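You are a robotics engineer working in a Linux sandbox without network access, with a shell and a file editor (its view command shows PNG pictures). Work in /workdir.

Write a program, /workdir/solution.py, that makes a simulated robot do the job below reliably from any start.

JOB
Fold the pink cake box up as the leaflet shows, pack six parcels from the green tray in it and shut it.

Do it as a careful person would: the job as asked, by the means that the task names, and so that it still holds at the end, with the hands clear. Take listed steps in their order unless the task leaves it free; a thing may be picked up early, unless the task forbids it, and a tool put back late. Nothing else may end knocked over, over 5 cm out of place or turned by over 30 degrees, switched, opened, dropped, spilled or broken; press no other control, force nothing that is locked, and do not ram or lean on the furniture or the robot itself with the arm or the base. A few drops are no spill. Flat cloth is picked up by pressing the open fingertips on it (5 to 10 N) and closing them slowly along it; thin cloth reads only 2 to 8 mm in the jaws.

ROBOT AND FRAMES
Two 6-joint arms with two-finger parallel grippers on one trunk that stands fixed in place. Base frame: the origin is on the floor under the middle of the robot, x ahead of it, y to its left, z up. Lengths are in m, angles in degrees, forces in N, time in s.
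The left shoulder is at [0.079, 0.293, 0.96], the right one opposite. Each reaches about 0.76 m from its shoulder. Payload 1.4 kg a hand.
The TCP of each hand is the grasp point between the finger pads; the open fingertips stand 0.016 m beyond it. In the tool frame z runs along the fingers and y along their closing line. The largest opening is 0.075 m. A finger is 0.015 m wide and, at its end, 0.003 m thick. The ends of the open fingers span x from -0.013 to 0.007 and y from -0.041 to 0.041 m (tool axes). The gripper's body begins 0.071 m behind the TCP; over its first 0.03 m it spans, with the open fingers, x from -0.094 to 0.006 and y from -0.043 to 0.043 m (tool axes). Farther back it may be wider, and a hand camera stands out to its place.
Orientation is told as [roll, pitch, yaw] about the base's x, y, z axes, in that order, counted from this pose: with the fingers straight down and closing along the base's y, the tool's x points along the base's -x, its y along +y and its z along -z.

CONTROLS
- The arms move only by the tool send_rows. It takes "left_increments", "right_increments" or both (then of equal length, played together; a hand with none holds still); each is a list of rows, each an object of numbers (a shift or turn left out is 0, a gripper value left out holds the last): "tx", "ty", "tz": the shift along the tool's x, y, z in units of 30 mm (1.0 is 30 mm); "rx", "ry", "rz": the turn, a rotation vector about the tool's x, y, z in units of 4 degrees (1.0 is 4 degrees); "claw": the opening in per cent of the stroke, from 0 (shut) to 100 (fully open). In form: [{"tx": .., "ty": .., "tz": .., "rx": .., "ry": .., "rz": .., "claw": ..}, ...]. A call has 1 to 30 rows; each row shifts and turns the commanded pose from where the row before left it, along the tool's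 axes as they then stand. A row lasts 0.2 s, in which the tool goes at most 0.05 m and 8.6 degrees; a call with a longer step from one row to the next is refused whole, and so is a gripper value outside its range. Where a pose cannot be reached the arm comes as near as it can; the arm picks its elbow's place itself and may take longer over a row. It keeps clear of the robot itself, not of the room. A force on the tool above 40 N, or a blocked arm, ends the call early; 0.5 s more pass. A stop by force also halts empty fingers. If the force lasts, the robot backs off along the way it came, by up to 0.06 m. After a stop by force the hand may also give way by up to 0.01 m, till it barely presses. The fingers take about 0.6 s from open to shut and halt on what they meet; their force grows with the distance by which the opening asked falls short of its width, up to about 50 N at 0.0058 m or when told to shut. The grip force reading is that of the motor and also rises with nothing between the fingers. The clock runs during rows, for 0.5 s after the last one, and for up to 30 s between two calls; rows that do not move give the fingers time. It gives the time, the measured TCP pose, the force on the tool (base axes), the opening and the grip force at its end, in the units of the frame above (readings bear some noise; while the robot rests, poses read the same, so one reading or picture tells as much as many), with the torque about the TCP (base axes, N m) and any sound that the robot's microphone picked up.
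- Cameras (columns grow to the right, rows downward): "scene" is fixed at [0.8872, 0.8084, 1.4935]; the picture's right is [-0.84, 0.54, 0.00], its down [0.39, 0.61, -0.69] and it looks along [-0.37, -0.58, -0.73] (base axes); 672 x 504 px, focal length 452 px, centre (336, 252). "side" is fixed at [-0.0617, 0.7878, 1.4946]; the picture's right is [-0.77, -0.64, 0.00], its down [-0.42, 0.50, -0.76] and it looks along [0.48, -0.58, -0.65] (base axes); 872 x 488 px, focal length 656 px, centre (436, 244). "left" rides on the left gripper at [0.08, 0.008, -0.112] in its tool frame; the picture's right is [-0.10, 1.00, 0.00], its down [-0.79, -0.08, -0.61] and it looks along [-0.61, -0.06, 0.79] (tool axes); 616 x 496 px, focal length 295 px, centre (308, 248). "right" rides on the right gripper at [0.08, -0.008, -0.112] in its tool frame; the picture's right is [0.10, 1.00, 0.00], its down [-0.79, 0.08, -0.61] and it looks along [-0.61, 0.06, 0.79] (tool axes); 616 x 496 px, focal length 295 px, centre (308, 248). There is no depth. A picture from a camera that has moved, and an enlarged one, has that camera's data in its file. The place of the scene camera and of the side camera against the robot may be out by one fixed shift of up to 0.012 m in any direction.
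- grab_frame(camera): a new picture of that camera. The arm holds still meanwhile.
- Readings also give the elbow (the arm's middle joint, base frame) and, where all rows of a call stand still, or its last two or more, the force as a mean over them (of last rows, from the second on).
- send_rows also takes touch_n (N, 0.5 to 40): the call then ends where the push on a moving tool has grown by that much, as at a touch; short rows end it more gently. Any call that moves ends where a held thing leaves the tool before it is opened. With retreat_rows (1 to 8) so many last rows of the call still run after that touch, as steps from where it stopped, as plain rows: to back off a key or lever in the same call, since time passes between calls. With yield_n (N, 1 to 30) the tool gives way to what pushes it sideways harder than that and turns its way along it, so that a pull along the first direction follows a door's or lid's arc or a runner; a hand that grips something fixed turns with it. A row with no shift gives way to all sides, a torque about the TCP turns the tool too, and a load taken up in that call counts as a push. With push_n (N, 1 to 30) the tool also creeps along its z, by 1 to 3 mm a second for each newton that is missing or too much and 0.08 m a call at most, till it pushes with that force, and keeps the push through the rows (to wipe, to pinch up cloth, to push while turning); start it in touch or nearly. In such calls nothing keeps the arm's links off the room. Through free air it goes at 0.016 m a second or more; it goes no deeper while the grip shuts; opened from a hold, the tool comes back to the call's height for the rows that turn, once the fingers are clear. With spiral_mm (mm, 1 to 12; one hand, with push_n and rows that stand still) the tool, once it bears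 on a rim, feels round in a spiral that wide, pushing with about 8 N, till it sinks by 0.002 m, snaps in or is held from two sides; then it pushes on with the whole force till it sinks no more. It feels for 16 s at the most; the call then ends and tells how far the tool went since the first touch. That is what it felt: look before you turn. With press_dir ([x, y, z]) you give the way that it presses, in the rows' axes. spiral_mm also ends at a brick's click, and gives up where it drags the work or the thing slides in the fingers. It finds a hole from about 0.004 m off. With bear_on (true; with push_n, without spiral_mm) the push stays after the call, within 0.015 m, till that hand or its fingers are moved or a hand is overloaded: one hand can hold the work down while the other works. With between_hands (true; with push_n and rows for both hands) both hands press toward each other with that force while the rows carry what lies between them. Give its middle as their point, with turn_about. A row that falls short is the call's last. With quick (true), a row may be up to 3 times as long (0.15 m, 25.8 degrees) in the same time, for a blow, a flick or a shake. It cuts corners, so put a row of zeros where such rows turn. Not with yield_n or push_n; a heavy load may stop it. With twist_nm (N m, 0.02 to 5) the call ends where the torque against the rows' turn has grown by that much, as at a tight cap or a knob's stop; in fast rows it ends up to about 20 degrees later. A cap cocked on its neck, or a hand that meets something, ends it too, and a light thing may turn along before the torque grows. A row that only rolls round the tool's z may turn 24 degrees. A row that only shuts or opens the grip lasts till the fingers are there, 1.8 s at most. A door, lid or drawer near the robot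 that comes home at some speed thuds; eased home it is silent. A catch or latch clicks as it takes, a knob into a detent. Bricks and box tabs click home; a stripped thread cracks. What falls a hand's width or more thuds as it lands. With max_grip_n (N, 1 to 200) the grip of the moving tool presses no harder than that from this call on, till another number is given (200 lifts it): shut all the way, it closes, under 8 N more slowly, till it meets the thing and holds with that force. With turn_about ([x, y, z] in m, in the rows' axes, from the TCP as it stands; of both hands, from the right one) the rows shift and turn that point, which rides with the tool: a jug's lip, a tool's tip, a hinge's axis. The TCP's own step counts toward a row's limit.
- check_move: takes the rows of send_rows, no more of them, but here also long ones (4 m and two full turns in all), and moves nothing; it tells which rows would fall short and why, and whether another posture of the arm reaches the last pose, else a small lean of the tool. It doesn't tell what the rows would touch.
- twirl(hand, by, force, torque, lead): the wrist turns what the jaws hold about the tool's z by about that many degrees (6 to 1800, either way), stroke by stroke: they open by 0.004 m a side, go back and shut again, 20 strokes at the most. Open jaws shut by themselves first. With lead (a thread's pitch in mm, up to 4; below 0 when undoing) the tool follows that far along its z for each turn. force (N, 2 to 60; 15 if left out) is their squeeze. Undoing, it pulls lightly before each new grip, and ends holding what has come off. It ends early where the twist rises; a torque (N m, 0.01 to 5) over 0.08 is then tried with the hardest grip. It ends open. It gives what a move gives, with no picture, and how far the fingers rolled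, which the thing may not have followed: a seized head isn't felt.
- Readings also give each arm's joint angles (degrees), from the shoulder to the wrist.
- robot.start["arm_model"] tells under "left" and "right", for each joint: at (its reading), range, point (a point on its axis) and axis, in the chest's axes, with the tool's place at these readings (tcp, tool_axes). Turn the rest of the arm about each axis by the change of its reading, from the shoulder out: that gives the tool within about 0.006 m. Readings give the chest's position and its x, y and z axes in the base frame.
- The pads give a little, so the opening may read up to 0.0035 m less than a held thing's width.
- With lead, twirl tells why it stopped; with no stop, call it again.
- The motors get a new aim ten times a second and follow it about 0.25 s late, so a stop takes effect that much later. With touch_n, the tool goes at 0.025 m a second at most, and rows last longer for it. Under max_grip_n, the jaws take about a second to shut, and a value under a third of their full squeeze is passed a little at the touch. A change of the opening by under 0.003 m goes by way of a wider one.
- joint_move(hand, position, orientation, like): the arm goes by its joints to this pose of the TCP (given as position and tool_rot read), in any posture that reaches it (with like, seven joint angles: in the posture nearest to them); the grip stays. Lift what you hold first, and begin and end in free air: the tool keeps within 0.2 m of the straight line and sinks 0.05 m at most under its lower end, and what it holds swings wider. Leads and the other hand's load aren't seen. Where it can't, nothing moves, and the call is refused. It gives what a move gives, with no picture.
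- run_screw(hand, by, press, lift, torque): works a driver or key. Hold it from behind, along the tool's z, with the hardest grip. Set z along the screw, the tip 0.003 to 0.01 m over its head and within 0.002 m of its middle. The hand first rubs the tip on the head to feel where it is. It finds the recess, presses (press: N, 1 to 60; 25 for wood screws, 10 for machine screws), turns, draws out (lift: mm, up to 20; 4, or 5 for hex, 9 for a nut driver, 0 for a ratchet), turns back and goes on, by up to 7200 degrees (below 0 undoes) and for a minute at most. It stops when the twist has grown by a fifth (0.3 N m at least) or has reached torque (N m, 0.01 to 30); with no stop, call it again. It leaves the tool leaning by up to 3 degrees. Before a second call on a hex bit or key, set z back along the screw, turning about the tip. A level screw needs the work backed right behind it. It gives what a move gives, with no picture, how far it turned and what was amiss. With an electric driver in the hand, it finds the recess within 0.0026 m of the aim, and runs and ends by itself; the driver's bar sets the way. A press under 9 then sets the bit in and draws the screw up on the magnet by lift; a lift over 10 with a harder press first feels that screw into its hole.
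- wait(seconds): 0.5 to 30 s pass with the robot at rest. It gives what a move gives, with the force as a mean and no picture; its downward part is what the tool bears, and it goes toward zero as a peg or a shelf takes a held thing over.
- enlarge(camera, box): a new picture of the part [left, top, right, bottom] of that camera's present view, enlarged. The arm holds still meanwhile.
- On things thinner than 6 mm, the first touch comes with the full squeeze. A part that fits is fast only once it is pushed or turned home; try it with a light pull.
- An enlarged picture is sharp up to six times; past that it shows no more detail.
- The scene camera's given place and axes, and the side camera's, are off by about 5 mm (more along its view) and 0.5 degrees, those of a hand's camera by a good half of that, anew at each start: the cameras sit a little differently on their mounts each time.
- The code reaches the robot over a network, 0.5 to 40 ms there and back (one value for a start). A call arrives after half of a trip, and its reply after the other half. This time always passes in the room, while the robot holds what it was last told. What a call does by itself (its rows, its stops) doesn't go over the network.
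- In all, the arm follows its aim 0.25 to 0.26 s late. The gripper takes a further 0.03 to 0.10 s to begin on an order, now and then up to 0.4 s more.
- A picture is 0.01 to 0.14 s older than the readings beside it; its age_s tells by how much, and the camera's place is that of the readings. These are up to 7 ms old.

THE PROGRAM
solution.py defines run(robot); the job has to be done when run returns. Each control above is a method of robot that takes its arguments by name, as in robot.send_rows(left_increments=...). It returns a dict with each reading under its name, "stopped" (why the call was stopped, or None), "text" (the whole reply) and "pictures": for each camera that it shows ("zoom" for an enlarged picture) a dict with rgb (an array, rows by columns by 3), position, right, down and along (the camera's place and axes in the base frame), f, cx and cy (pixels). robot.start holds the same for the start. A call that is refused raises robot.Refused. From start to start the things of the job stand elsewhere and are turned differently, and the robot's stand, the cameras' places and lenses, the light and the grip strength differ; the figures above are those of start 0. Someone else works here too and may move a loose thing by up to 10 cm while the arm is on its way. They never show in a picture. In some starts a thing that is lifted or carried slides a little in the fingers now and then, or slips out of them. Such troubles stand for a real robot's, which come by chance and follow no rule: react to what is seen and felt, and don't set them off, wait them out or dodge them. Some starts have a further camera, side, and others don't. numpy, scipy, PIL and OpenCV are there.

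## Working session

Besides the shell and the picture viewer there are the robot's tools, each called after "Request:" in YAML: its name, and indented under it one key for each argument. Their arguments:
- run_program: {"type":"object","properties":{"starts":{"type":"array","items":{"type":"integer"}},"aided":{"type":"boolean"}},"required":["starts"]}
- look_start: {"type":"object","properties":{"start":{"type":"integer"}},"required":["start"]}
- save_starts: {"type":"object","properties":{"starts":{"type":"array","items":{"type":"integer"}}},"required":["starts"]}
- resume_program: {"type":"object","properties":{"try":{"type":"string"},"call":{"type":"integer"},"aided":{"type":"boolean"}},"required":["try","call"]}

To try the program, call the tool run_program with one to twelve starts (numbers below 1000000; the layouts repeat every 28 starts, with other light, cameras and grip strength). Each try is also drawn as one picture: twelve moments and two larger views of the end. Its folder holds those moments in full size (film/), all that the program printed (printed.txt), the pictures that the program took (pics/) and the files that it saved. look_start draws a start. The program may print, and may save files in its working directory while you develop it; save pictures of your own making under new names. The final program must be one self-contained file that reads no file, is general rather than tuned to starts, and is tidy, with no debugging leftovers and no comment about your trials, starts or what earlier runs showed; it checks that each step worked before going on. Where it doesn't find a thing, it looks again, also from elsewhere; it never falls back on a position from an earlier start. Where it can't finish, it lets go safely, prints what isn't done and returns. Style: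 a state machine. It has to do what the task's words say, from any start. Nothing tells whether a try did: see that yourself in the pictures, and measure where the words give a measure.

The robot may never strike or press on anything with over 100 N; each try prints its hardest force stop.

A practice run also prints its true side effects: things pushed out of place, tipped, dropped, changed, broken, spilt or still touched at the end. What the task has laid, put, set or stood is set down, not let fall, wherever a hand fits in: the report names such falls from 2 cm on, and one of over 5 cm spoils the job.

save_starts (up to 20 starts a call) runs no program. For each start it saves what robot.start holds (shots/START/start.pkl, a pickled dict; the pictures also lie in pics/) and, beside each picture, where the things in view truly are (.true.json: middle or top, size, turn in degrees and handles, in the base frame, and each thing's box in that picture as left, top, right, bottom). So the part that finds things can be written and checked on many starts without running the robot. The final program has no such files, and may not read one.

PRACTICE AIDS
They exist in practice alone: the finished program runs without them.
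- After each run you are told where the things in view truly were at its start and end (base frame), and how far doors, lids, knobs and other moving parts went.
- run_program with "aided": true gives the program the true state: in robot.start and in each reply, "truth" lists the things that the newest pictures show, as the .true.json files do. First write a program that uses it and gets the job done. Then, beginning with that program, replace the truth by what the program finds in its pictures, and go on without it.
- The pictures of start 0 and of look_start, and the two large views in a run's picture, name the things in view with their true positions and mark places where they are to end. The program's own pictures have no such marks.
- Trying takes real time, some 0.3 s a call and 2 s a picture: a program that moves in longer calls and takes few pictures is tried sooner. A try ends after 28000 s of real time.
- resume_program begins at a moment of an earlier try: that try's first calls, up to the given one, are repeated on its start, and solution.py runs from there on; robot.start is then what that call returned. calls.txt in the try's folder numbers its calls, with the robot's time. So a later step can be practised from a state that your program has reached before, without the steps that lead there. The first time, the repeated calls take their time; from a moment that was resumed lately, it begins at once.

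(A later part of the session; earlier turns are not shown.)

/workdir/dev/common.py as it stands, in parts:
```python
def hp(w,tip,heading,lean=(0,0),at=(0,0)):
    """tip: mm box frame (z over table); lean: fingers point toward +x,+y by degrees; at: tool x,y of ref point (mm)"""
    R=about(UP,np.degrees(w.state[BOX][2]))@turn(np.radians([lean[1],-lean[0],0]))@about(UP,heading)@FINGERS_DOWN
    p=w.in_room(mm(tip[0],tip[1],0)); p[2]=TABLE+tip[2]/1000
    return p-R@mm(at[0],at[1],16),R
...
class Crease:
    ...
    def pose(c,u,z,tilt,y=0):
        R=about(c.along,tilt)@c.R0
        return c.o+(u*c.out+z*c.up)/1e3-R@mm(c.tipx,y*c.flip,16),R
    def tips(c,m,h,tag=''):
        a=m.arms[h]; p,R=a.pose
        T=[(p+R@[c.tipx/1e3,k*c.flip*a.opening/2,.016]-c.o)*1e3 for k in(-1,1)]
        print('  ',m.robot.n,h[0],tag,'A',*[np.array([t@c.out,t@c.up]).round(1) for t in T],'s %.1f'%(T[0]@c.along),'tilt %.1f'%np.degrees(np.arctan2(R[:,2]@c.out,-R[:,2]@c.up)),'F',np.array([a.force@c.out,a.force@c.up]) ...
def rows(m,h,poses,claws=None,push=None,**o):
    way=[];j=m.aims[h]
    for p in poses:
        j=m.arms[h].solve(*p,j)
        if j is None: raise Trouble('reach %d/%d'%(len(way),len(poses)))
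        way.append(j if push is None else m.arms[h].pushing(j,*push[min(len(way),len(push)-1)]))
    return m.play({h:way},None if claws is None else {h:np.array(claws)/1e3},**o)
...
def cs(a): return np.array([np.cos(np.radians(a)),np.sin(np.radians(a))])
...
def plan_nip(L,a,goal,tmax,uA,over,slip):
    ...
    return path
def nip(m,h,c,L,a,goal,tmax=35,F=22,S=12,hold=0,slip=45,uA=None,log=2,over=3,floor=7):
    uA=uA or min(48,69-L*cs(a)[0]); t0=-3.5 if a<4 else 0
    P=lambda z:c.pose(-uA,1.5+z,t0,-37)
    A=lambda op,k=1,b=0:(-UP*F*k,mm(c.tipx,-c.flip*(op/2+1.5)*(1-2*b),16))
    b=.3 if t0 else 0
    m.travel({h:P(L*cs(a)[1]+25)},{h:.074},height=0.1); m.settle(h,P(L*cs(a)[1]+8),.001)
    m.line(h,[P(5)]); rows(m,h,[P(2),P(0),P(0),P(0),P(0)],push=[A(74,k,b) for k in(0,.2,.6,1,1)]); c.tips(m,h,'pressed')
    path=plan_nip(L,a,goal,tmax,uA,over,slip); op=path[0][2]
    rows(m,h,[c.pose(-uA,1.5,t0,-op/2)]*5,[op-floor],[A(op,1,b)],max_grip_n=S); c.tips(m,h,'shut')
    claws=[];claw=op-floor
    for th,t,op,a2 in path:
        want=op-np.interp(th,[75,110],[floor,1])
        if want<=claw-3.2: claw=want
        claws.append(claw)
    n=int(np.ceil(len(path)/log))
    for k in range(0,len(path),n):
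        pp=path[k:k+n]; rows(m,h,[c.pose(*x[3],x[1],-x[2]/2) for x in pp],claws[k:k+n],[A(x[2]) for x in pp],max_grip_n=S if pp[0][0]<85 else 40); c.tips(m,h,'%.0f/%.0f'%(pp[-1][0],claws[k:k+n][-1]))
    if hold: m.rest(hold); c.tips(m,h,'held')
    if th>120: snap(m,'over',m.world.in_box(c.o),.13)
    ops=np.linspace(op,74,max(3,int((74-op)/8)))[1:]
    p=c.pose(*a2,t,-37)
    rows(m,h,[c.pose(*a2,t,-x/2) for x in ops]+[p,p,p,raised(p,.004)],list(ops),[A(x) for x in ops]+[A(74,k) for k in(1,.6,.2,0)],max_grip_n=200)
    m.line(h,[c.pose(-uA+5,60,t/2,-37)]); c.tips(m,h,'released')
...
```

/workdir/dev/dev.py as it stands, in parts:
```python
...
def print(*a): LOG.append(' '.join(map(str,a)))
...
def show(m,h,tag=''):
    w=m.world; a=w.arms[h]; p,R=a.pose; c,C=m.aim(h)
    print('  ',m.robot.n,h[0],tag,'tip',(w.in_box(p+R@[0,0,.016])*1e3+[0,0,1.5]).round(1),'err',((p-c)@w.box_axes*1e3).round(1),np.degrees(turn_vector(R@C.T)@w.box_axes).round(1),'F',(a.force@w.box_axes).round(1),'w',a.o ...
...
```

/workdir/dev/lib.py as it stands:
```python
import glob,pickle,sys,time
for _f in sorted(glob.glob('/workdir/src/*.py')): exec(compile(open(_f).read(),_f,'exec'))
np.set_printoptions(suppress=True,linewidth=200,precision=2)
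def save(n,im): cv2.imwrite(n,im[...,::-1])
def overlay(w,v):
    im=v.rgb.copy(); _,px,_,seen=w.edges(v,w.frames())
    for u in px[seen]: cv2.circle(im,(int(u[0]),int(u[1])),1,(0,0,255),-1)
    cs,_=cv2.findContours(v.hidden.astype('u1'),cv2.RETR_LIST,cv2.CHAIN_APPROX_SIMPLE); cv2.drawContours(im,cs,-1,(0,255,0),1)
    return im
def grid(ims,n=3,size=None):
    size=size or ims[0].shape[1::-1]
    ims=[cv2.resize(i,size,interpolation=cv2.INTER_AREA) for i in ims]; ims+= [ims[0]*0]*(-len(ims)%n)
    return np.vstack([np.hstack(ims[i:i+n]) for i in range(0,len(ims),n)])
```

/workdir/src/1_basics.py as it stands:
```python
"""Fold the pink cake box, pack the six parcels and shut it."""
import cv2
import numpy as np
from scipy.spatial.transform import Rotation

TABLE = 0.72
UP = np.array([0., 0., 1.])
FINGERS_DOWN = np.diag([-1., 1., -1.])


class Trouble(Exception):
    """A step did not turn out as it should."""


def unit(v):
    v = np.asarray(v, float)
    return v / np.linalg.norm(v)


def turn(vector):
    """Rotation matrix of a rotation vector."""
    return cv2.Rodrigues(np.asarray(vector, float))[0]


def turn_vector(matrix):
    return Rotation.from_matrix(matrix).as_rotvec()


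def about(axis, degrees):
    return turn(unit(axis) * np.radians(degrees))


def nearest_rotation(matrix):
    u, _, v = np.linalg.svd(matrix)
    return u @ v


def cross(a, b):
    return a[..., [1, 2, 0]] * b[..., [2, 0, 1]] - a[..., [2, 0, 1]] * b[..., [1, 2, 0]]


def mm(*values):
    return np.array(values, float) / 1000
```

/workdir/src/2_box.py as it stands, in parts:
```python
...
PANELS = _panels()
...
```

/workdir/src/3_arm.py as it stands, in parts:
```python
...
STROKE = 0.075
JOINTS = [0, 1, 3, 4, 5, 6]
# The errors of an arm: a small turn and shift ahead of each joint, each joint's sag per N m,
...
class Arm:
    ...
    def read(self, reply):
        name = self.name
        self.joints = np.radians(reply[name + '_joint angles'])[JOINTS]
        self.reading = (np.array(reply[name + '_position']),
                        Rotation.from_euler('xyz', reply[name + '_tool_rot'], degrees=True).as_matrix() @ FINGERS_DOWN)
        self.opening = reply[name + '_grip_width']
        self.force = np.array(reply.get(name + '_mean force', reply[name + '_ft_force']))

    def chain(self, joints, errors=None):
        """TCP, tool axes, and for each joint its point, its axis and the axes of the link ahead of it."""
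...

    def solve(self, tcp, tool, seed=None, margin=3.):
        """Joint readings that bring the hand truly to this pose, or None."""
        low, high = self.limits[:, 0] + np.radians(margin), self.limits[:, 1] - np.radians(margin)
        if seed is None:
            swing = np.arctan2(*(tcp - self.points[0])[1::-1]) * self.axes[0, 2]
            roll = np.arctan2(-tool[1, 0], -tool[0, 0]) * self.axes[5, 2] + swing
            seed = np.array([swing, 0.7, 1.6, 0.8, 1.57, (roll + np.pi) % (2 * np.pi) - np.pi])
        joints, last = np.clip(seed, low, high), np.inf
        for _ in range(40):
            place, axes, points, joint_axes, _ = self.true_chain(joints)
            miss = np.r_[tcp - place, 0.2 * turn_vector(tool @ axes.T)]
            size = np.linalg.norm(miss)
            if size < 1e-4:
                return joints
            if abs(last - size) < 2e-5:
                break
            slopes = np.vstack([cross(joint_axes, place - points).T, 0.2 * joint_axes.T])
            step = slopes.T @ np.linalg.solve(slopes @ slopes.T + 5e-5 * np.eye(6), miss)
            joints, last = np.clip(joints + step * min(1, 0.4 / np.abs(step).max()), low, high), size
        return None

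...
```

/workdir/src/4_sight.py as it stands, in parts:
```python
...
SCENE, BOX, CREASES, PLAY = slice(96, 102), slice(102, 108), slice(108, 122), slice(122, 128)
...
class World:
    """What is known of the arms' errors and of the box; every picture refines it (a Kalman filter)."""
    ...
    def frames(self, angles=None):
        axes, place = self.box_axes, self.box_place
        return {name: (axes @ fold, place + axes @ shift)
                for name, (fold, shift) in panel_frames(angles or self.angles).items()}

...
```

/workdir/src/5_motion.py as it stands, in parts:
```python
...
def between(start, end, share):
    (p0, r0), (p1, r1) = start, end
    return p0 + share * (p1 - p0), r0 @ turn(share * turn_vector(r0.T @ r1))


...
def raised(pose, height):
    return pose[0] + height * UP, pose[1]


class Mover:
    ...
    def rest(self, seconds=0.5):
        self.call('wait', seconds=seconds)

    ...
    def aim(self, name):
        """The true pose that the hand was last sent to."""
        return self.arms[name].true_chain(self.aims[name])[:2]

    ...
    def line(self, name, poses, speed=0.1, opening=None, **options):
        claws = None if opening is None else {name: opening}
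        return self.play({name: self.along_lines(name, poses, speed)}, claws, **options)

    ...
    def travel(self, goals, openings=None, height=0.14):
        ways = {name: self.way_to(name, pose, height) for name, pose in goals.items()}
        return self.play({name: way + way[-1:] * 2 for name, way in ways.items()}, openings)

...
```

Request:
resume_program:
  try: "runs/008_start18"
  call: 29
  aided: true

```text
start 18: the program ran to its end; ended at 132 s after 67 calls; force stops 4, the hardest at 40 N; side effects: none; picture: runs/025_start18/film.png
truly, at the start (base frame, m): pink cake box middle [0.433, 0.112, 0.721], turned 5.0 degrees; parcel middle [0.474, -0.32, 0.733], turned 89.0 degrees; pink cake box inside top [0.433, 0.114, 0.723], turned 5.0 degrees; parcel middle [0.481, -0.227, 0.733], turned 82.0 degrees; parcel middle [0.396, -0.315, 0.733], turned 84.0 degrees; parcel middle [0.403, -0.221, 0.733], turned 91.0 degrees; parcel middle [0.318, -0.309, 0.733], turned 88.0 degrees; parcel middle [0.325, -0.215, 0.733], turned 83.0 degrees; pink cake box left front ear middle [0.324, -0.01, 0.721], turned to -0.0 degrees (shut 90.0, open 0.0); pink cake box left side middle [0.315, 0.102, 0.721], turned to 0.0 degrees (shut 90.0, open 0.0); pink cake box front wall middle [0.443, 0.001, 0.721], turned to -0.0 degrees (shut 90.0, open 0.0); pink cake box wall top middle [0.445, -0.026, 0.721], turned to -0.0 degrees (shut 90.0, open 0.0); pink cake box inner wall middle [0.448, -0.054, 0.721], turned to -0.0 degrees (shut 90.0, open 0.0); pink cake box left back ear middle [0.305, 0.212, 0.721], turned to 0.0 degrees (shut 90.0, open 0.0); green tray middle [0.399, -0.268, 0.726], turned 86.0 degrees; pink cake box back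 wall middle [0.424, 0.223, 0.721], turned to -0.0 degrees (shut 90.0, open 0.0)
truly, at the end (base frame, m): pink cake box middle [0.422, 0.118, 0.721], turned 4.0 degrees; parcel middle [0.474, -0.32, 0.733], turned 89.0 degrees; pink cake box inside top [0.422, 0.119, 0.723], turned 4.0 degrees; parcel middle [0.481, -0.227, 0.733], turned 82.0 degrees; parcel middle [0.396, -0.315, 0.733], turned 84.0 degrees; parcel middle [0.403, -0.221, 0.733], turned 91.0 degrees; parcel middle [0.318, -0.309, 0.733], turned 88.0 degrees; parcel middle [0.325, -0.215, 0.733], turned 83.0 degrees; pink cake box left side middle [0.307, 0.109, 0.734], turned to 30.8 degrees (shut 90.0, open 0.0); pink cake box left front ear middle [0.315, -0.003, 0.734], turned to 0.2 degrees (shut 90.0, open 0.0); pink cake box left back ear middle [0.299, 0.22, 0.734], turned to 0.2 degrees (shut 90.0, open 0.0); pink cake box front wall middle [0.43, 0.007, 0.722], turned to 0.2 degrees (shut 90.0, open 0.0); pink cake box back wall middle [0.414, 0.229, 0.722], turned to 0.1 degrees (shut 90.0, open 0.0); pink cake box wall top middle [0.432, -0.021, 0.722], turned to -0.0 degrees (shut 90.0, open 0.0); pink cake box inner wall middle [0.434, -0.049, 0.722], turned to -0.0 degrees (shut 90.0, open 0.0); pink cake box left lid wing middle [0.298, 0.33, 0.722], turned to 0.0 degrees (shut 90.0, open 0.0)
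truly, parts that move: pink cake box left front ear turns from 90 (shut) to 0 (open) degrees: -0 at the start, -0 to 0.2 on the way, 0.2 at the end; pink cake box left side turns from 90 (shut) to 0 (open) degrees: 0 at the start, 0 to 68.7 on the way, 30.8 at the end; pink cake box front wall turns from 90 (shut) to 0 (open) degrees: -0 at the start, -0 to 0.2 on the way, 0.2 at the end; pink cake box wall top turns from 90 (shut) to 0 (open) degrees: -0 at the start, -0 to -0 on the way, -0 at the end; pink cake box inner wall turns from 90 (shut) to 0 (open) degrees: -0 at the start, -0 to -0 on the way, -0 at the end; pink cake box left back ear turns from 90 (shut) to 0 (open) degrees: 0 at the start, 0 to 0.3 on the way, 0.2 at the end; pink cake box back wall turns from 90 (shut) to 0 (open) degrees: -0 at the start, -0 to 0.1 on the way, 0.1 at the end; pink cake box left lid wing turns from 90 (shut) to 0 (open) degrees: 0 at the start, 0 to 0 on the way, 0 at the end
```

```bash
cd /workdir; ./p
```

```text
/workdir/runs/025_start18
   fit 0.98 210 [-5.29  1.22] [0.433, 0.112, 0.721] 5.1 {}
   35 l pressed A [-15.  -0.] [59.6 -2.4] s 2.2 tilt -1.8 F [-2.4 29.4] w 0.0746 0.1  
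  STOP 36 stopped in row 2 (left hand): the force on the tool passed its limit at 40 N (the readings
   36 l shut A [-15.2   2.5] [54.7 -0.4] s 0.6 tilt -2.4 F [-1.6  8.6] w 0.07 1.5  
   37 l 24/58 A [-14.4   0.1] [41.5 16.2] s 1.2 tilt 16.0 F [ 0.8 25.1] w 0.0581 0.0  
   38 l 49/55 A [-17.1  -0.4] [27.6 29.5] s -1.0 tilt 33.8 F [-2.8 25.3] w 0.0538 0.2  
   40 l released A [-6.3 57.4] [63.4 82.8] s 3.3 tilt 20.0 F [-2.1  0.3] w 0.0742 0.1  
   fit 0.98 143 [-6.65  0.54] [0.43, 0.114, 0.721] 4.8 {}
   49 l pressed A [-16.2   0.5] [58.  -1.9] s 1.7 tilt -1.8 F [ 0.3 27.2] w 0.0742 0.0  
  STOP 50 stopped in row 2 (left hand): the force on the tool passed its limit at 40 N (the readings
   50 l shut A [-17.3   2.9] [54.3  0.1] s 1.0 tilt -2.3 F [-0.7  8.3] w 0.0716 2.4  
   51 l 25/58 A [-15.5   0.3] [44.  17.7] s 1.7 tilt 16.3 F [ 0.1 25.3] w 0.062 0.0  
   52 l 49/55 A [-18.    0.3] [27.4 30.6] s -0.7 tilt 33.7 F [-2.8 25.6] w 0.0545 0.0  
   54 l released A [-7.  56.3] [62.2 81.4] s 2.2 tilt 19.9 F [-1.9 -0.3] w 0.0736 0.1  
   fit 0.98 142 [-6.34  0.84] [0.426, 0.114, 0.721] 4.5 {}
   63 l pressed A [-15.4  -0.2] [58.2 -2.4] s 2.8 tilt -1.7 F [ 1.3 29.3] w 0.0736 0.2  
  STOP 64 stopped in row 4 (left hand): the force on the tool passed its limit at 40 N (the readings
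   64 l shut A [-16.6   2.7] [51.3 -0.2] s 1.0 tilt -2.4 F [ 3.6 31. ] w 0.068 3.5  
   65 l 25/58 A [-15.3   0. ] [40.5 15.3] s 2.3 tilt 15.3 F [-0.1 26.3] w 0.0578 0.1 ls=1.3 
   66 l 49/55 A [-18.2  -0.4] [26.5 29.6] s -0.3 tilt 33.9 F [-3.2 24.8] w 0.0538 0.1 ls=1.3 
   68 l released A [-6.6 55.7] [63.2 81.1] s 4.6 tilt 20.0 F [-1.7 -0.3] w 0.0742 0.1 ls=1.3 
   fit 0.98 143 [-6.58  0.46] [0.423, 0.116, 0.721] 4.2 {}
   75 l pressed A [-16.7  -0.4] [57.5 -2.5] s 2.1 tilt -1.6 F [ 2.6 28.9] w 0.0742 0.0 ls=1.3 
  STOP 76 stopped in row 1 (left hand): the force on the tool passed its limit at 40 N (the readings
   76 l shut A [-18.2   2.8] [53.6  0. ] s 0.6 tilt -2.2 F [-0.4  9.1] w 0.0719 3.0 ls=1.3 
   77 l 26/58 A [-16.2  -0. ] [45.7 17.9] s 1.5 tilt 16.2 F [ 1.9 29.1] w 0.0644 11.6 ls=26.5 
   78 l 50/55 A [-16.6   0.7] [30.9 32.9] s 0.0 tilt 34.2 F [ 1.1 19.7] w 0.0574 4.8 ls=49.9 
   80 l released A [-7.2 56.3] [62.7 81.2] s 3.0 tilt 19.6 F [-1.7 -1.3] w 0.0742 0.1 ls=20.4 
   fit 0.98 142 [-7.19  0.49] [0.423, 0.117, 0.721] 4.2 {'near': 20.3}
   89 l pressed A [-20.3   0. ] [53.5  1.3] s 1.8 tilt 1.0 F [ 1.4 27.1] w 0.0739 0.1 ls=20.4 
   90 l shut A [-19.9  -0.1] [47.4  0.5] s 2.5 tilt 0.5 F [ 1.4 25.7] w 0.0673 12.8 ls=20.3 
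   91 l 45/59 A [-21.1   1.2] [37.4 18.7] s 0.0 tilt 16.7 F [ 0.3 23.9] w 0.0611 2.6 ls=44.6 
   92 l 69/52 A [-22.4   0.2] [23.4 29.8] s -1.1 tilt 32.9 F [-2.3 25.7] w 0.0545 6.3 ls=68.7 
   94 l released A [-12.9  57.1] [57.5 81.8] s 0.8 tilt 19.3 F [-2.8 -0.5] w 0.0746 0.0 ls=30.8 
   fit 0.94 147 [-6.91 -0.3 ] [0.422, 0.118, 0.721] 4.2 {'near': 30.6}
CHECK near 96
```

```bash
cd /workdir
python3 - <<'E'
s=open('dev/common.py').read()
a=s.index("    m.line(h,[P(5)]); rows(m,h,[P(2)"); b=s.index("    claws=[];claw=op-floor")
s=s[:a]+'''    path=plan_nip(L,a,goal,tmax,uA,over,slip); op=path[0][2]; Q=c.pose(-uA,1.5,t0,-(op-1)/2)
    m.line(h,[P(5)]); rows(m,h,[P(2),P(0),P(0),Q,Q,Q,Q,Q,Q],[74]*3+[op-1.5],push=[A(op,k,b) for k in(0,0,.1,.1,.1,.4,.7,1,1)]); c.tips(m,h,'pressed')
    rows(m,h,[Q]*3,[op-floor],[A(op,1,b)],max_grip_n=S); c.tips(m,h,'shut')
'''+s[b:]
s=s.replace("uA=uA or min(48,69-L*cs(a)[0])","uA=uA or min(48,69-L*cs(a)[0])").replace("F=22,S=12","F=20,S=12")
open('dev/common.py','w').write(s)
E
./b e9 008_start18 cal
```

```text
resume call 29
```

Request:
resume_program:
  try: "runs/008_start18"
  call: 29
  aided: true

```text
start 18: the program ran to its end; ended at 149 s after 60 calls; force stops 1, the hardest at 40 N; side effects: cake box is still touched; cake box left side is still touched; picture: runs/026_start18/film.png
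truly, at the start (base frame, m): pink cake box middle [0.433, 0.112, 0.721], turned 5.0 degrees; parcel middle [0.474, -0.32, 0.733], turned 89.0 degrees; pink cake box inside top [0.433, 0.114, 0.723], turned 5.0 degrees; parcel middle [0.481, -0.227, 0.733], turned 82.0 degrees; parcel middle [0.396, -0.315, 0.733], turned 84.0 degrees; parcel middle [0.403, -0.221, 0.733], turned 91.0 degrees; parcel middle [0.318, -0.309, 0.733], turned 88.0 degrees; parcel middle [0.325, -0.215, 0.733], turned 83.0 degrees; pink cake box left front ear middle [0.324, -0.01, 0.721], turned to -0.0 degrees (shut 90.0, open 0.0); pink cake box left side middle [0.315, 0.102, 0.721], turned to 0.0 degrees (shut 90.0, open 0.0); pink cake box front wall middle [0.443, 0.001, 0.721], turned to -0.0 degrees (shut 90.0, open 0.0); pink cake box wall top middle [0.445, -0.026, 0.721], turned to -0.0 degrees (shut 90.0, open 0.0); pink cake box inner wall middle [0.448, -0.054, 0.721], turned to -0.0 degrees (shut 90.0, open 0.0); pink cake box left back ear middle [0.305, 0.212, 0.721], turned to 0.0 degrees (shut 90.0, open 0.0); green tray middle [0.399, -0.268, 0.726], turned 86.0 degrees; pink cake box back wall middle [0.424, 0.223, 0.721], turned to -0.0 degrees (shut 90.0, open 0.0)
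truly, at the end (base frame, m): pink cake box middle [0.45, 0.119, 0.721], turned 6.0 degrees; parcel middle [0.474, -0.32, 0.733], turned 89.0 degrees; pink cake box inside top [0.45, 0.12, 0.723], turned 6.0 degrees; parcel middle [0.481, -0.227, 0.733], turned 82.0 degrees; parcel middle [0.396, -0.315, 0.733], turned 84.0 degrees; parcel middle [0.403, -0.221, 0.733], turned 91.0 degrees; parcel middle [0.318, -0.309, 0.733], turned 88.0 degrees; parcel middle [0.325, -0.215, 0.733], turned 83.0 degrees; pink cake box left side middle [0.358, 0.109, 0.746], turned to 96.1 degrees (shut 90.0, open 0.0); pink cake box left front ear middle [0.37, -0.003, 0.746], turned to 0.0 degrees (shut 90.0, open 0.0); pink cake box left back ear middle [0.347, 0.219, 0.746], turned to 0.1 degrees (shut 90.0, open 0.0); pink cake box front wall middle [0.461, 0.008, 0.722], turned to 0.4 degrees (shut 90.0, open 0.0); pink cake box back wall middle [0.438, 0.229, 0.721], turned to 0.1 degrees (shut 90.0, open 0.0); pink cake box wall top middle [0.464, -0.02, 0.722], turned to -0.0 degrees (shut 90.0, open 0.0); pink cake box inner wall middle [0.467, -0.047, 0.722], turned to -0.0 degrees (shut 90.0, open 0.0); pink cake box right side middle [0.568, 0.131, 0.722], turned to 0.1 degrees (shut 90.0, open 0.0)
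truly, parts that move: pink cake box left front ear turns from 90 (shut) to 0 (open) degrees: -0 at the start, -0 to -0 on the way, 0 at the end; pink cake box left side turns from 90 (shut) to 0 (open) degrees: 0 at the start, 0 to 96.1 on the way, 96.1 at the end; pink cake box front wall turns from 90 (shut) to 0 (open) degrees: -0 at the start, -0 to 0.5 on the way, 0.4 at the end; pink cake box wall top turns from 90 (shut) to 0 (open) degrees: -0 at the start, -0 to -0 on the way, -0 at the end; pink cake box inner wall turns from 90 (shut) to 0 (open) degrees: -0 at the start, -0 to -0 on the way, -0 at the end; pink cake box left back ear turns from 90 (shut) to 0 (open) degrees: 0 at the start, 0 to 0.1 on the way, 0.1 at the end; pink cake box back wall turns from 90 (shut) to 0 (open) degrees: -0 at the start, -0 to 0.1 on the way, 0.1 at the end; pink cake box left lid wing turns from 90 (shut) to 0 (open) degrees: 0 at the start, 0 to 0.1 on the way, 0.1 at the end
```

```bash
cd /workdir; ./p
```

```text
/workdir/runs/026_start18
   fit 0.98 210 [-5.29  1.22] [0.433, 0.112, 0.721] 5.1 {}
   35 l pressed A [-13.2   0.3] [54.4 -2.1] s 2.1 tilt -2.0 F [ 6.6 29.5] w 0.0677 0.1  
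  STOP 36 stopped in row 1 (left hand): the force on the tool passed its limit at 40 N (the readings
   36 l shut A [-13.9   2.5] [50.5 -0.1] s 1.2 tilt -2.4 F [ 6.1 30.2] w 0.0644 0.1  
   37 l 24/58 A [-14.4   0.8] [44.8 18.3] s 0.4 tilt 16.4 F [ 0.5 24.2] w 0.0617 0.0  
   38 l 49/55 A [-16.1   0.4] [28.3 30.8] s -0.9 tilt 34.3 F [-3.1 22. ] w 0.0538 0.1  
   40 l released A [-7.5 57.9] [62.3 83. ] s 2.8 tilt 19.8 F [-2.  -0.5] w 0.0742 0.1  
   fit 0.97 144 [-6.5   1.08] [0.432, 0.113, 0.721] 5.0 {}
   47 l pressed A [-14.1   0.1] [52.6 -2.1] s 1.9 tilt -1.9 F [ 4.1 27. ] w 0.0667 0.1  
   48 l shut A [-13.7   0. ] [51.2 -2.2] s 2.0 tilt -2.0 F [ 3.7 27.5] w 0.065 14.5  
   49 l 25/58 A [-16.6   1.5] [43.6 20. ] s -0.7 tilt 17.1 F [ 2.3 23.6] w 0.063 12.2 ls=26.8 
   50 l 49/55 A [-16.5   0.7] [28.5 32.5] s -0.8 tilt 35.2 F [ 0.9 20. ] w 0.0551 0.1 ls=18.7 
   52 l released A [-11.3  57.1] [58.2 82.2] s 1.5 tilt 19.8 F [-2.5 -0.4] w 0.0739 0.2 ls=18.7 
   fit 0.99 142 [-6.99  0.57] [0.431, 0.114, 0.722] 4.8 {'near': 18.6}
   58 l pressed A [-18.3  -0.3] [49.4  1.4] s 2.6 tilt 1.4 F [ 2.7 28.3] w 0.0677 0.0 ls=18.7 
   59 l shut A [-18.   -0.5] [48.7  1.2] s 2.9 tilt 1.4 F [ 2.4 28. ] w 0.0667 11.5 ls=18.7 
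   60 l 44/58 A [-20.2   0.7] [39.7 19.2] s 0.8 tilt 17.2 F [ 0.9 27.1] w 0.0627 10.0 ls=42.8 
   61 l 68/49 A [-17.5   0.6] [24.5 29.9] s -0.8 tilt 34.9 F [ 0.2 20.5] w 0.0512 5.0 ls=61.3 
   63 l released A [-12.2  57.8] [57.2 82.4] s 1.7 tilt 19.5 F [-1.9 -1. ] w 0.0736 0.1 ls=30.1 
   fit 0.97 143 [-6.67  0.02] [0.434, 0.115, 0.721] 5.1 {'near': 30.0}
   69 l pressed A [-22.9   0.3] [45.3  1.6] s 2.1 tilt 1.1 F [ 1.7 24.8] w 0.0683 0.1 ls=30.1 
   70 l shut A [-20.6   0.3] [44.1  1.7] s 2.9 tilt 1.3 F [ 1.5 25. ] w 0.0647 2.9 ls=30.6 
   71 l 60/55 A [-20.1   0.4] [35.5 19.3] s 1.7 tilt 18.8 F [-2.1 24.2] w 0.0587 8.9 ls=53.0 
   72 l 94/43 A [-18.6   0.9] [17.5 27.6] s -0.3 tilt 36.5 F [ 1.4 16.8] w 0.0449 3.7 ls=68.5 
   73 l 128/19 A [-14.5   9.8] [ 8.  28.1] s 0.3 tilt 39.1 F [-0.4 27.4] w 0.029 28.0 ls=75.6 
   74 l 148/11 A [-13.4  10.5] [ 7.9 28.2] s 0.8 tilt 39.7 F [-3.4 29. ] w 0.0277 29.1 ls=77.2 
   75 l held A [-13.6  11.9] [ 6.3 28.3] s 0.8 tilt 39.6 F [-2.6 31. ] w 0.0257 31.4 ls=79.3 
76 over ls=79.3 | [([0.445, 0.118, 0.721], 6.0, 0)]
   78 l released A [-14.9  56.6] [54.3 81.6] s 0.9 tilt 19.8 F [-2.5 -1.3] w 0.0736 0.0 ls=45.3 
   fit 0.84 88 [-7.38  0.05] [0.451, 0.119, 0.721] 6.2 {'near': 45.3}
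   86 l pressed A [-28.7  -0.5] [39.6  1.3] s 3.3 tilt 1.5 F [ 1.6 26.2] w 0.0683 0.1 ls=45.3 
   87 l shut A [-28.5  -0.5] [36.5  0.9] s 3.4 tilt 1.3 F [ 2.  25.5] w 0.065 1.5 ls=45.4 
   88 l 70/54 A [-29.9   0.8] [23.  12.4] s 1.0 tilt 12.4 F [ 0.2 23.1] w 0.0541 1.6 ls=70.1 
   89 l 99/41 A [-31.4   0.9] [ 6.7 20. ] s -0.2 tilt 26.7 F [-3.6 22.4] w 0.0426 0.1 ls=96.1 
ips(m,h,'%.0f/%.0f'%(pp[-1][0],claws[k:k+n][-1]))
                    ~~~~^^^^^^^^^^^^^^^^^^^^^^^^^^^^^^^^^^^^^^^^^^^^^^^^^^^^^^^^^^^^^^^^^^^^^^^^^^^^^^^^^^^^^^^^^^^^^^^^^^^^^^^^^^^^^^^^^^^^^
  File "solution.py", line 812, in rows
    if j is None: raise Trouble('reach %d/%d'%(len(way),len(poses)))
                  ^^^^^^^^^^^^^^^^^^^^^^^^^^^^^^^^^^^^^^^^^^^^^^^^^^
<run_path>.Trouble: reach 5/6
```

```bash
cd /workdir
cat > dev/e10.py <<'E'
def experiment(m,extra):
    w=m.world; h='left'
    T=lambda: [t['centre'][:2] for t in m.robot.truth if t['name']=='pink cake box'][0]
    def go(h,tip,hd,lean,F,n=3,**o):
        p=hp(w,tip,hd,lean); s=m.aim(h); rows(m,h,[between(PREV.get(h,p),p,k) for k in np.linspace(0,1,n+1)[1:]],None,[(-UP*F,mm(0,0,16))],**o); PREV[h]=p
    PREV={}
    # gripper timing in air
    for claw,n,S in ((67,3,10),(60,3,10),(56,1,10),(49,3,14),(45,3,200),(43,3,200),(41,3,10)):
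        t=m.reply['time']; p=m.aim(h); rows(m,h,[raised(p,.0005*(k%2)+.0003) for k in range(n)],[claw],max_grip_n=S); a=m.arms[h].opening; dt=m.reply['time']-t; m.rest(1); print('grip',claw,n,S,'dt %.1f'%dt,a,m.arms[h].opening)
    m.travel({h:hp(w,(-40,60,20),-90,(0,0))},{h:0},height=0.06); m.line(h,[hp(w,(-40,60,8),-90,(0,0))],max_grip_n=200)
    for y in (30,60): go(h,(-40,y,8),-90,(0,0),0,10); show(m,h,'air')
    for F in (0,5,10,15): go(h,(-40,60,3),-90,(0,0),F); show(m,h,'F%d'%F)
    for y in (20,80): go(h,(-40,y,3),-90,(0,0),15,15); show(m,h,'drag'); print(T())
    m.rest(3); show(m,h,'3s'); print(T())
    go(h,(-40,65,3),-90,(0,0),15,5)
    m.travel({'right':hp(w,(-20,-150,20),70,(20,20))},{'right':0},height=0.1)
    go('right',(-20,-150,3),70,(20,20),0); go('right',(-20,-150,3),70,(20,20),25); show(m,'right'); print(T())
    go(h,(-40,65,3),-90,(0,0),5,3)
    for y in (115,40): go(h,(-40,y,3),-90,(0,0),5,15); show(m,h,'slide'); show(m,'right'); print(T())
    m.rest(3); show(m,h,'3s'); print(T())
E
./b e10 008_start18 cal
```

```text
resume call 29
```

Request:
resume_program:
  try: "runs/008_start18"
  call: 29
  aided: true

```text
start 18: the program ran to its end; ended at 116 s after 33 calls; force stops 0; side effects: cake box is still touched; cake box roll is still touched; cake box inner is still touched; picture: runs/027_start18/film.png
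truly, at the start (base frame, m): pink cake box middle [0.433, 0.112, 0.721], turned 5.0 degrees; parcel middle [0.474, -0.32, 0.733], turned 89.0 degrees; pink cake box inside top [0.433, 0.114, 0.723], turned 5.0 degrees; parcel middle [0.481, -0.227, 0.733], turned 82.0 degrees; parcel middle [0.396, -0.315, 0.733], turned 84.0 degrees; parcel middle [0.403, -0.221, 0.733], turned 91.0 degrees; parcel middle [0.318, -0.309, 0.733], turned 88.0 degrees; parcel middle [0.325, -0.215, 0.733], turned 83.0 degrees; pink cake box left front ear middle [0.324, -0.01, 0.721], turned to -0.0 degrees (shut 90.0, open 0.0); pink cake box left side middle [0.315, 0.102, 0.721], turned to 0.0 degrees (shut 90.0, open 0.0); pink cake box front wall middle [0.443, 0.001, 0.721], turned to -0.0 degrees (shut 90.0, open 0.0); pink cake box wall top middle [0.445, -0.026, 0.721], turned to -0.0 degrees (shut 90.0, open 0.0); pink cake box inner wall middle [0.448, -0.054, 0.721], turned to -0.0 degrees (shut 90.0, open 0.0); pink cake box left back ear middle [0.305, 0.212, 0.721], turned to 0.0 degrees (shut 90.0, open 0.0); green tray middle [0.399, -0.268, 0.726], turned 86.0 degrees; pink cake box back wall middle [0.424, 0.223, 0.721], turned to -0.0 degrees (shut 90.0, open 0.0)
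truly, at the end (base frame, m): pink cake box middle [0.434, 0.099, 0.721], turned 5.0 degrees; parcel middle [0.474, -0.32, 0.733], turned 89.0 degrees; pink cake box inside top [0.433, 0.101, 0.723], turned 5.0 degrees; parcel middle [0.481, -0.227, 0.733], turned 82.0 degrees; parcel middle [0.396, -0.315, 0.733], turned 84.0 degrees; parcel middle [0.403, -0.221, 0.733], turned 91.0 degrees; parcel middle [0.318, -0.309, 0.733], turned 88.0 degrees; parcel middle [0.325, -0.215, 0.733], turned 83.0 degrees; pink cake box wall top middle [0.446, -0.039, 0.721], turned to -0.4 degrees (shut 90.0, open 0.0); pink cake box inner wall middle [0.449, -0.067, 0.721], turned to 0.5 degrees (shut 90.0, open 0.0); pink cake box front wall middle [0.444, -0.012, 0.721], turned to -0.1 degrees (shut 90.0, open 0.0); pink cake box back wall middle [0.424, 0.21, 0.721], turned to 0.0 degrees (shut 90.0, open 0.0); pink cake box left back ear middle [0.305, 0.199, 0.722], turned to 0.1 degrees (shut 90.0, open 0.0); pink cake box left side middle [0.315, 0.089, 0.722], turned to 0.1 degrees (shut 90.0, open 0.0); pink cake box left front ear middle [0.325, -0.023, 0.722], turned to -0.0 degrees (shut 90.0, open 0.0); pink cake box right front ear middle [0.562, -0.002, 0.722], turned to -0.0 degrees (shut 90.0, open 0.0)
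truly, parts that move: pink cake box left front ear turns from 90 (shut) to 0 (open) degrees: -0 at the start, -0 to -0 on the way, -0 at the end; pink cake box left side turns from 90 (shut) to 0 (open) degrees: 0 at the start, 0 to 0.1 on the way, 0.1 at the end; pink cake box front wall turns from 90 (shut) to 0 (open) degrees: -0 at the start, -0.1 to 0.3 on the way, -0.1 at the end; pink cake box wall top turns from 90 (shut) to 0 (open) degrees: -0 at the start, -0.4 to -0 on the way, -0.4 at the end; pink cake box inner wall turns from 90 (shut) to 0 (open) degrees: -0 at the start, -0 to 0.5 on the way, 0.5 at the end; pink cake box left back ear turns from 90 (shut) to 0 (open) degrees: 0 at the start, 0 to 0.1 on the way, 0.1 at the end; pink cake box back wall turns from 90 (shut) to 0 (open) degrees: -0 at the start, -0 to 0.1 on the way, 0 at the end; pink cake box left lid wing turns from 90 (shut) to 0 (open) degrees: 0 at the start, 0 to 0 on the way, 0 at the end
```

```bash
cd /workdir; ./p
```

```text
/workdir/runs/027_start18
grip 67 3 10 dt 1.9 0.0716 0.0686
grip 60 3 10 dt 1.8 0.0597 0.0597
grip 56 1 10 dt 1.2 0.0554 0.0554
grip 49 3 14 dt 1.3 0.0495 0.0495
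grip 45 3 200 dt 1.4 0.0446 0.0446
grip 43 3 200 dt 1.1 0.0426 0.0426
grip 41 3 10 dt 1.7 0.0426 0.0406
   46 l air tip [-39.1  29.1   9.2] err [ 0.8 -0.9  1.3] [-0.2 -0.4 -0.6] F [-2.5  1.9  1.3] w 0.0 40.6
   47 l air tip [-42.1  62.1   7.3] err [-1.9  1.9 -0.7] [0.5 0.6 0.5] F [ 2.5 -2.1 -1.4] w 0.0 39.9
   48 l F0 tip [-40.6  60.7   5.4] err [-0.5  0.6  2.4] [0.2 0.2 0.4] F [0.3 0.1 2.3] w 0.0 40.0
   49 l F5 tip [-41.3  59.7   4.2] err [0.2 1.  4. ] [ 0.7 -0.2  0.3] F [ 1.3 -1.3  8.7] w 0.0 39.7
   50 l F10 tip [-41.6  60.    3.3] err [1.4 2.6 5.9] [ 1.2 -0.5  0.3] F [ 0.1 -1.  13.6] w 0.0 40.4
   51 l F15 tip [-41.8  60.3   2.8] err [2.9 4.2 8.1] [ 1.7 -0.8  0.4] F [-1.4  0.4 16.7] w 0.0 40.7
   52 l drag tip [-44.3  39.5   3.7] err [ 0.3 21.7  9.9] [ 5.9 -0.3 -0.5] F [-1.   7.9 13.7] w 0.0 40.2
[0.433, 0.097]
   53 l drag tip [-45.3  50.6   1.9] err [ -0.2 -23.2   6.7] [-5.6  0.9  0.8] F [ -2.2 -10.8  23.8] w 0.0 40.1
[0.433, 0.098]
   54 l 3s tip [-45.2  51.    1.9] err [ -0.  -22.7   6.7] [-5.8  0.8  0.8] F [-2.4 -9.3 23.8] w 0.0 40.3
[0.433, 0.099]
   58 r  tip [ -19.5 -153.4   -3. ] err [42.8 20.4 20.9] [ 4.1 -9.6  0.6] F [-1.3 -1.3 24.5] w 0.0 38.2
[0.433, 0.099]
   60 l slide tip [-39.3  72.7   3.1] err [  2.6 -37.8   2.4] [-10.1   0.5   0.5] F [ -2.3 -12.9  15.5] w 0.0 40.3
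   60 r  tip [ -19.  -153.1   -2.8] err [43.4 20.6 21.1] [ 4.2 -9.7  0.6] F [-0.9 -0.5 24.8] w 0.0 38.2
[0.434, 0.099]
   61 l slide tip [-41.   47.5   4.5] err [0.4 8.2 4.4] [ 2.3 -0.7 -0.4] F [-2.1  3.8  4.3] w 0.0 40.1
   61 r  tip [ -18.8 -153.3   -2.6] err [43.5 20.4 21.3] [ 4.2 -9.7  0.5] F [-1.  -0.2 24.9] w 0.0 38.6
[0.434, 0.099]
   62 l 3s tip [-41.1  46.8   4.5] err [0.4 7.5 4.4] [ 2.2 -0.7 -0.3] F [-1.7  3.5  3.4] w 0.0 40.2
[0.434, 0.099]
```

```bash
cd /workdir
python3 - <<'E'
s=open('src/1_basics.py').read()
s=s.replace('''def mm(''','''def spun(vectors, axis, angles):
    """Vectors turned about a unit axis, each by its own angle."""
    cos, sin = np.cos(angles)[..., None], np.sin(angles)[..., None]
    return vectors * cos + cross(axis, vectors) * sin + axis * (vectors * axis).sum(-1, keepdims=True) * (1 - cos)


def angle_about(axis, start, end):
    """The turn about a unit axis that takes one vector toward another."""
    return np.arctan2((cross(start, end) * axis).sum(-1), (start * end).sum(-1) - (start @ axis) * (end @ axis))


def mm(''')
open('src/1_basics.py','w').write(s)
s=open('src/3_arm.py').read()
s=s.replace('''    def solve(self, tcp, tool, seed=None, margin=3.):''','''    def reach(self, tcps, tools):
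        """Rough joint readings for many poses at once, and the degrees that are left to the nearest limit."""
        (base, shoulder, elbow, wrist, side, roll), (swing, pitch, _, _, yaw, twist) = self.points, self.axes
        crossing = side + yaw * ((roll - side) @ yaw)
        hubs = tcps + tools @ ((crossing - self.tcp) @ self.tool)
        turns = np.zeros(hubs.shape[:-1] + (6,))
        turns[..., 0] = angle_about(swing, crossing - base, hubs - base)
        centres = base + spun(hubs - base, swing, -turns[..., 0])
        ahead, across = (spun(tools @ (v @ self.tool), swing, -turns[..., 0]) for v in (twist, yaw))
        turns[..., 4] = (np.arcsin(np.clip(ahead @ pitch, -1, 1)) - np.arcsin(twist @ pitch)) * np.sign(cross(yaw, twist) @ pitch)
        bend = angle_about(pitch, spun(twist, yaw, turns[..., 4]), ahead)
        turns[..., 5] = angle_about(twist, yaw, spun(spun(across, pitch, -bend), yaw, -turns[..., 4]))
        span = centres - spun(crossing - wrist, pitch, bend) - shoulder
        upper, lower = elbow - shoulder, wrist - elbow
        cosine = ((span ** 2).sum(-1) - upper @ upper - lower @ lower) / (2 * np.linalg.norm(upper) * np.linalg.norm(lower))
        turns[..., 2] = np.arccos(np.clip(cosine, -1, 1)) - angle_about(pitch, upper, lower)
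        turns[..., 1] = angle_about(pitch, upper + spun(lower, pitch, turns[..., 2]), span)
        turns[..., 3] = bend - turns[..., 1] - turns[..., 2]
        offsets = (self.errors[:36].reshape(6, 6)[:, :3] * self.axes).sum(1)
        joints = (self.home + turns * [1, 1, 1, np.sign(self.axes[3] @ pitch), 1, 1] - offsets + np.pi) % (2 * np.pi) - np.pi
        room = np.degrees(np.minimum(joints - self.limits[:, 0], self.limits[:, 1] - joints)) - [0, 0, 20, 0, 0, 0]
        return joints, np.minimum(room.min(-1), (hubs[..., 0] - TRUNK) * 500)

    def solve(self, tcp, tool, seed=None, margin=2.):''')
a=s.index("        if seed is None:\n            swing"); b=s.index("        joints, last = np.clip(seed")
s=s[:a]+"        if seed is None:\n            seed = self.reach(tcp, tool)[0]\n"+s[b:]
s=s.replace("JOINTS = [0","TRUNK = 0.15\nJOINTS = [0")
open('src/3_arm.py','w').write(s)
E
cat > /tmp/t.py <<'E'
exec(open('/workdir/dev/lib.py').read())
for s in (18,0,7):
  st=pickle.load(open(f'/workdir/shots/{s}/start.pkl','rb')); w=World(st)
  for h,a in w.arms.items():
    rng=np.random.default_rng(0); J=np.radians(rng.uniform([-70,0,25,-80,20,-110],[70,90,140,80,160,110],(200,6)))
    P=[a.chain(j)[:2] for j in J]; t=time.time(); j2,sl=a.reach(np.array([p[0] for p in P]),np.array([p[1] for p in P]))
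    e=np.degrees(np.abs(j2-J)).max(1); print(s,h,np.percentile(e,[50,90,100]),time.time()-t, np.sign(a.axes[1:4]@a.axes[1]))
E
python3 /tmp/t.py
```

```text
18 left [0.01 0.03 0.09] 0.0009205341339111328 [1. 1. 1.]
18 right [0.   0.01 0.04] 0.0007238388061523438 [1. 1. 1.]
0 left [0.01 0.04 0.09] 0.0007309913635253906 [1. 1. 1.]
0 right [0.01 0.02 0.06] 0.0006914138793945312 [1. 1. 1.]
7 left [0.01 0.03 0.08] 0.0007152557373046875 [1. 1. 1.]
7 right [0.01 0.02 0.06] 0.0006537437438964844 [1. 1. 1.]
```

```bash
cd /workdir && sed -i 's/turns \* \[1, 1, 1, np.sign(self.axes\[3\] @ pitch), 1, 1\]/turns/' src/3_arm.py && cat > /tmp/t.py <<'E'
exec(open('/workdir/dev/lib.py').read())
import itertools
st=pickle.load(open(f'/workdir/shots/18/start.pkl','rb')); w=World(st)
def nipmax(name,L,S,arm,pitches=(0,15,-15,30,-30)):
    parent,hinge,out,_=PANELS[name]; fold,shift=w.frames({'x':0})[parent]; out=fold@out; al=cross(out,UP); best=-9
    ts=np.arange(-5,61,5.); 
    for p in pitches:
      for flip in(1,-1):
        y=out*flip; R0=about(out,p)@np.column_stack([cross(y,-UP),y,-UP]); R=np.array([about(al,t)@R0 for t in ts])
        for s in S:
            A=fold@hinge+shift+al*s/1e3+out*(L-69)/1e3
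            _,sl=w.arms[arm].reach(A-R@mm(0,-flip*35,16),R)
            ok=np.cumprod(sl>4); 
            if ok[0]: best=max(best,ts[int(ok.sum())-1])
    return best
def ear(name,arm):
    f=w.frames({'near':90,'far':90}); parent,hinge,out,_=PANELS[name]; fold,shift=f[parent]; o=fold@out; inn=fold[:,2]
    H=fold@(hinge+[np.sign(PANELS[name][3][0,0])*.125,0,0])+shift; best=-99
    for rho in(.03,.045):
     for flip in(1,-1):
      for p in(0,15,-15,30,-30):
        T=[];RR=[]
        for a in np.radians(np.arange(0,151,25)):
            d=o*np.cos(a)+inn*np.sin(a); y=cross(UP,d)*flip; R=about(y,p)@np.column_stack([cross(y,-UP),y,-UP]); T.append(H+d*rho-R@mm(0,0,16)); RR.append(R)
        j,sl=w.arms[arm].reach(np.array(T),np.array(RR))
        if np.abs(np.diff(j[:,5])).max()<2: best=max(best,sl.min())
    return best
for yaw in(-25,0,30):
  for x in(.36,.40,.44):
    for y in(.02,.12,.22,.32):
      w.state[BOX][2:5]=[np.radians(yaw),x,y]
      r=[]
      for n,L,S in(('near',49,(-60,0,60)),('far',49,(-60,0,60)),('inner',49,(-80,0,80)),('near wing',41,(195,230,268)),('far wing',41,(195,230,268)),('tuck',40,(-60,0,60))):
        if 'wing' in n: S=np.array(S)*(1 if 'near' in n else -1)
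        r.append('%3d/%3d'%(nipmax(n,L,S,'left'),nipmax(n,L,S,'right')) if n in('near','far','inner') else '%3d'%nipmax(n,L,S,'left'))
      print(yaw,x,y,*r,'| ears',*['%3d'%max(ear(n,'left'),ear(n,'right')) for n in('near front ear','near back ear','far front ear','far back ear')])
E
python3 /tmp/t.py
```

```text
-25 0.36 0.02  50/ 60  60/ 60  60/ 55  45  60  60 | ears  29  29  10  31
-25 0.36 0.12  55/ 60  60/ 60  60/ 40  55  60  60 | ears  26  33  14  23
-25 0.36 0.22  60/ 60  60/ 60  60/ 20  55  60  60 | ears  19  24  25  15
-25 0.36 0.32  60/ -9  60/ -9  60/  0  60  60  60 | ears   7  18  39   2
-25 0.4 0.02  45/ 60  -9/ 60  60/ 50  40  -9  60 | ears  37  38  10  16
-25 0.4 0.12  45/ 60  60/ 60  60/ 35  50  60  60 | ears  37  35  17  22
-25 0.4 0.22  55/ 60  60/ 60  60/ 20  50  60  60 | ears  26  31  28  10
-25 0.4 0.32  60/ -9  60/ -9  60/ -5  55  60  60 | ears  12  26  41   0
-25 0.44 0.02  35/ 60  -9/ 60  60/ 50  35  -9  60 | ears  38  37   9  -8
-25 0.44 0.12  40/ 60  -9/ 60  60/ 35  45  -9  60 | ears  45  44  16  17
-25 0.44 0.22  50/ 60  60/ -9  60/ 15  45  60  60 | ears  30  39  30   9
-25 0.44 0.32  55/ -9  60/ -9  60/ -9  50  60  60 | ears  16  25  40  -1
0 0.36 0.02  60/ 60  60/ 60  60/ 60  55  60  60 | ears   9   5  28  33
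0 0.36 0.12  60/ 60  60/ 60  60/ 45  55  60  60 | ears  23  10  17  43
0 0.36 0.22  55/ 45  60/ -9  60/ 30  50  60  60 | ears  23  24  12  29
0 0.36 0.32  60/ 15  60/ -9  60/ 15  55  60  60 | ears  24  23  24  19
0 0.4 0.02  50/ 50  60/ 60  60/ 60  50  60  60 | ears  11  13  28  33
0 0.4 0.12  55/ 50  60/ -9  60/ 45  50  60  60 | ears  25  15  -1  40
0 0.4 0.22  55/ 35  60/ -9  60/ 35  55  60  60 | ears  30  25   9  29
0 0.4 0.32  55/  5  60/ -9  60/ 15  55  60  60 | ears  34  33  21  16
0 0.44 0.02  50/ 45  60/ 60  60/ 60  45  60  60 | ears  10  15   6  24
0 0.44 0.12  50/ 40  60/ -9  60/ 45  45  60  60 | ears  28  24  -8  34
0 0.44 0.22  50/ 25  60/ -9  60/ 25  50  60  60 | ears  39  32  10  29
0 0.44 0.32  45/ -5  60/ -9  60/ 15  50  60  60 | ears  34  36  22  17
30 0.36 0.02  60/ 45  60/ -9  -9/ 60  60  60  60 | ears  35  31  21  10
30 0.36 0.12  60/ 35  60/ -9  60/ 60  60  60  60 | ears  21  24  -8  27
30 0.36 0.22  60/ 30  60/ -9  60/ 60  60  60  60 | ears  13  -8  -8  36
30 0.36 0.32  55/  0  60/ -9  60/ 30  -9  60  60 | ears  18   3   4  37
30 0.4 0.02  60/ 40  60/ -9  -9/ 60  60  60  60 | ears  38  36  -8  12
30 0.4 0.12  60/ 30  60/ -9  60/ 60  60  60  60 | ears  22  26  -8  25
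30 0.4 0.22  60/ 20  60/ -9  60/ 60  60  60  60 | ears  12  -1  -8  35
30 0.4 0.32  60/  5  60/ -9  60/ 25  55  60  60 | ears  26  14   1  39
30 0.44 0.02  60/ 30  60/ -9  -9/ 60  60  60  60 | ears  35  40  -8  11
30 0.44 0.12  60/ 25  60/ -9  60/ 60  60  60  60 | ears  21  22  -8  21
30 0.44 0.22  60/ 10  60/ -9  60/ 60  55  60  60 | ears  10   3  -8  35
30 0.44 0.32  55/ -5  60/ -9  60/ 15  50  60  60 | ears  26  16  -1  39
```

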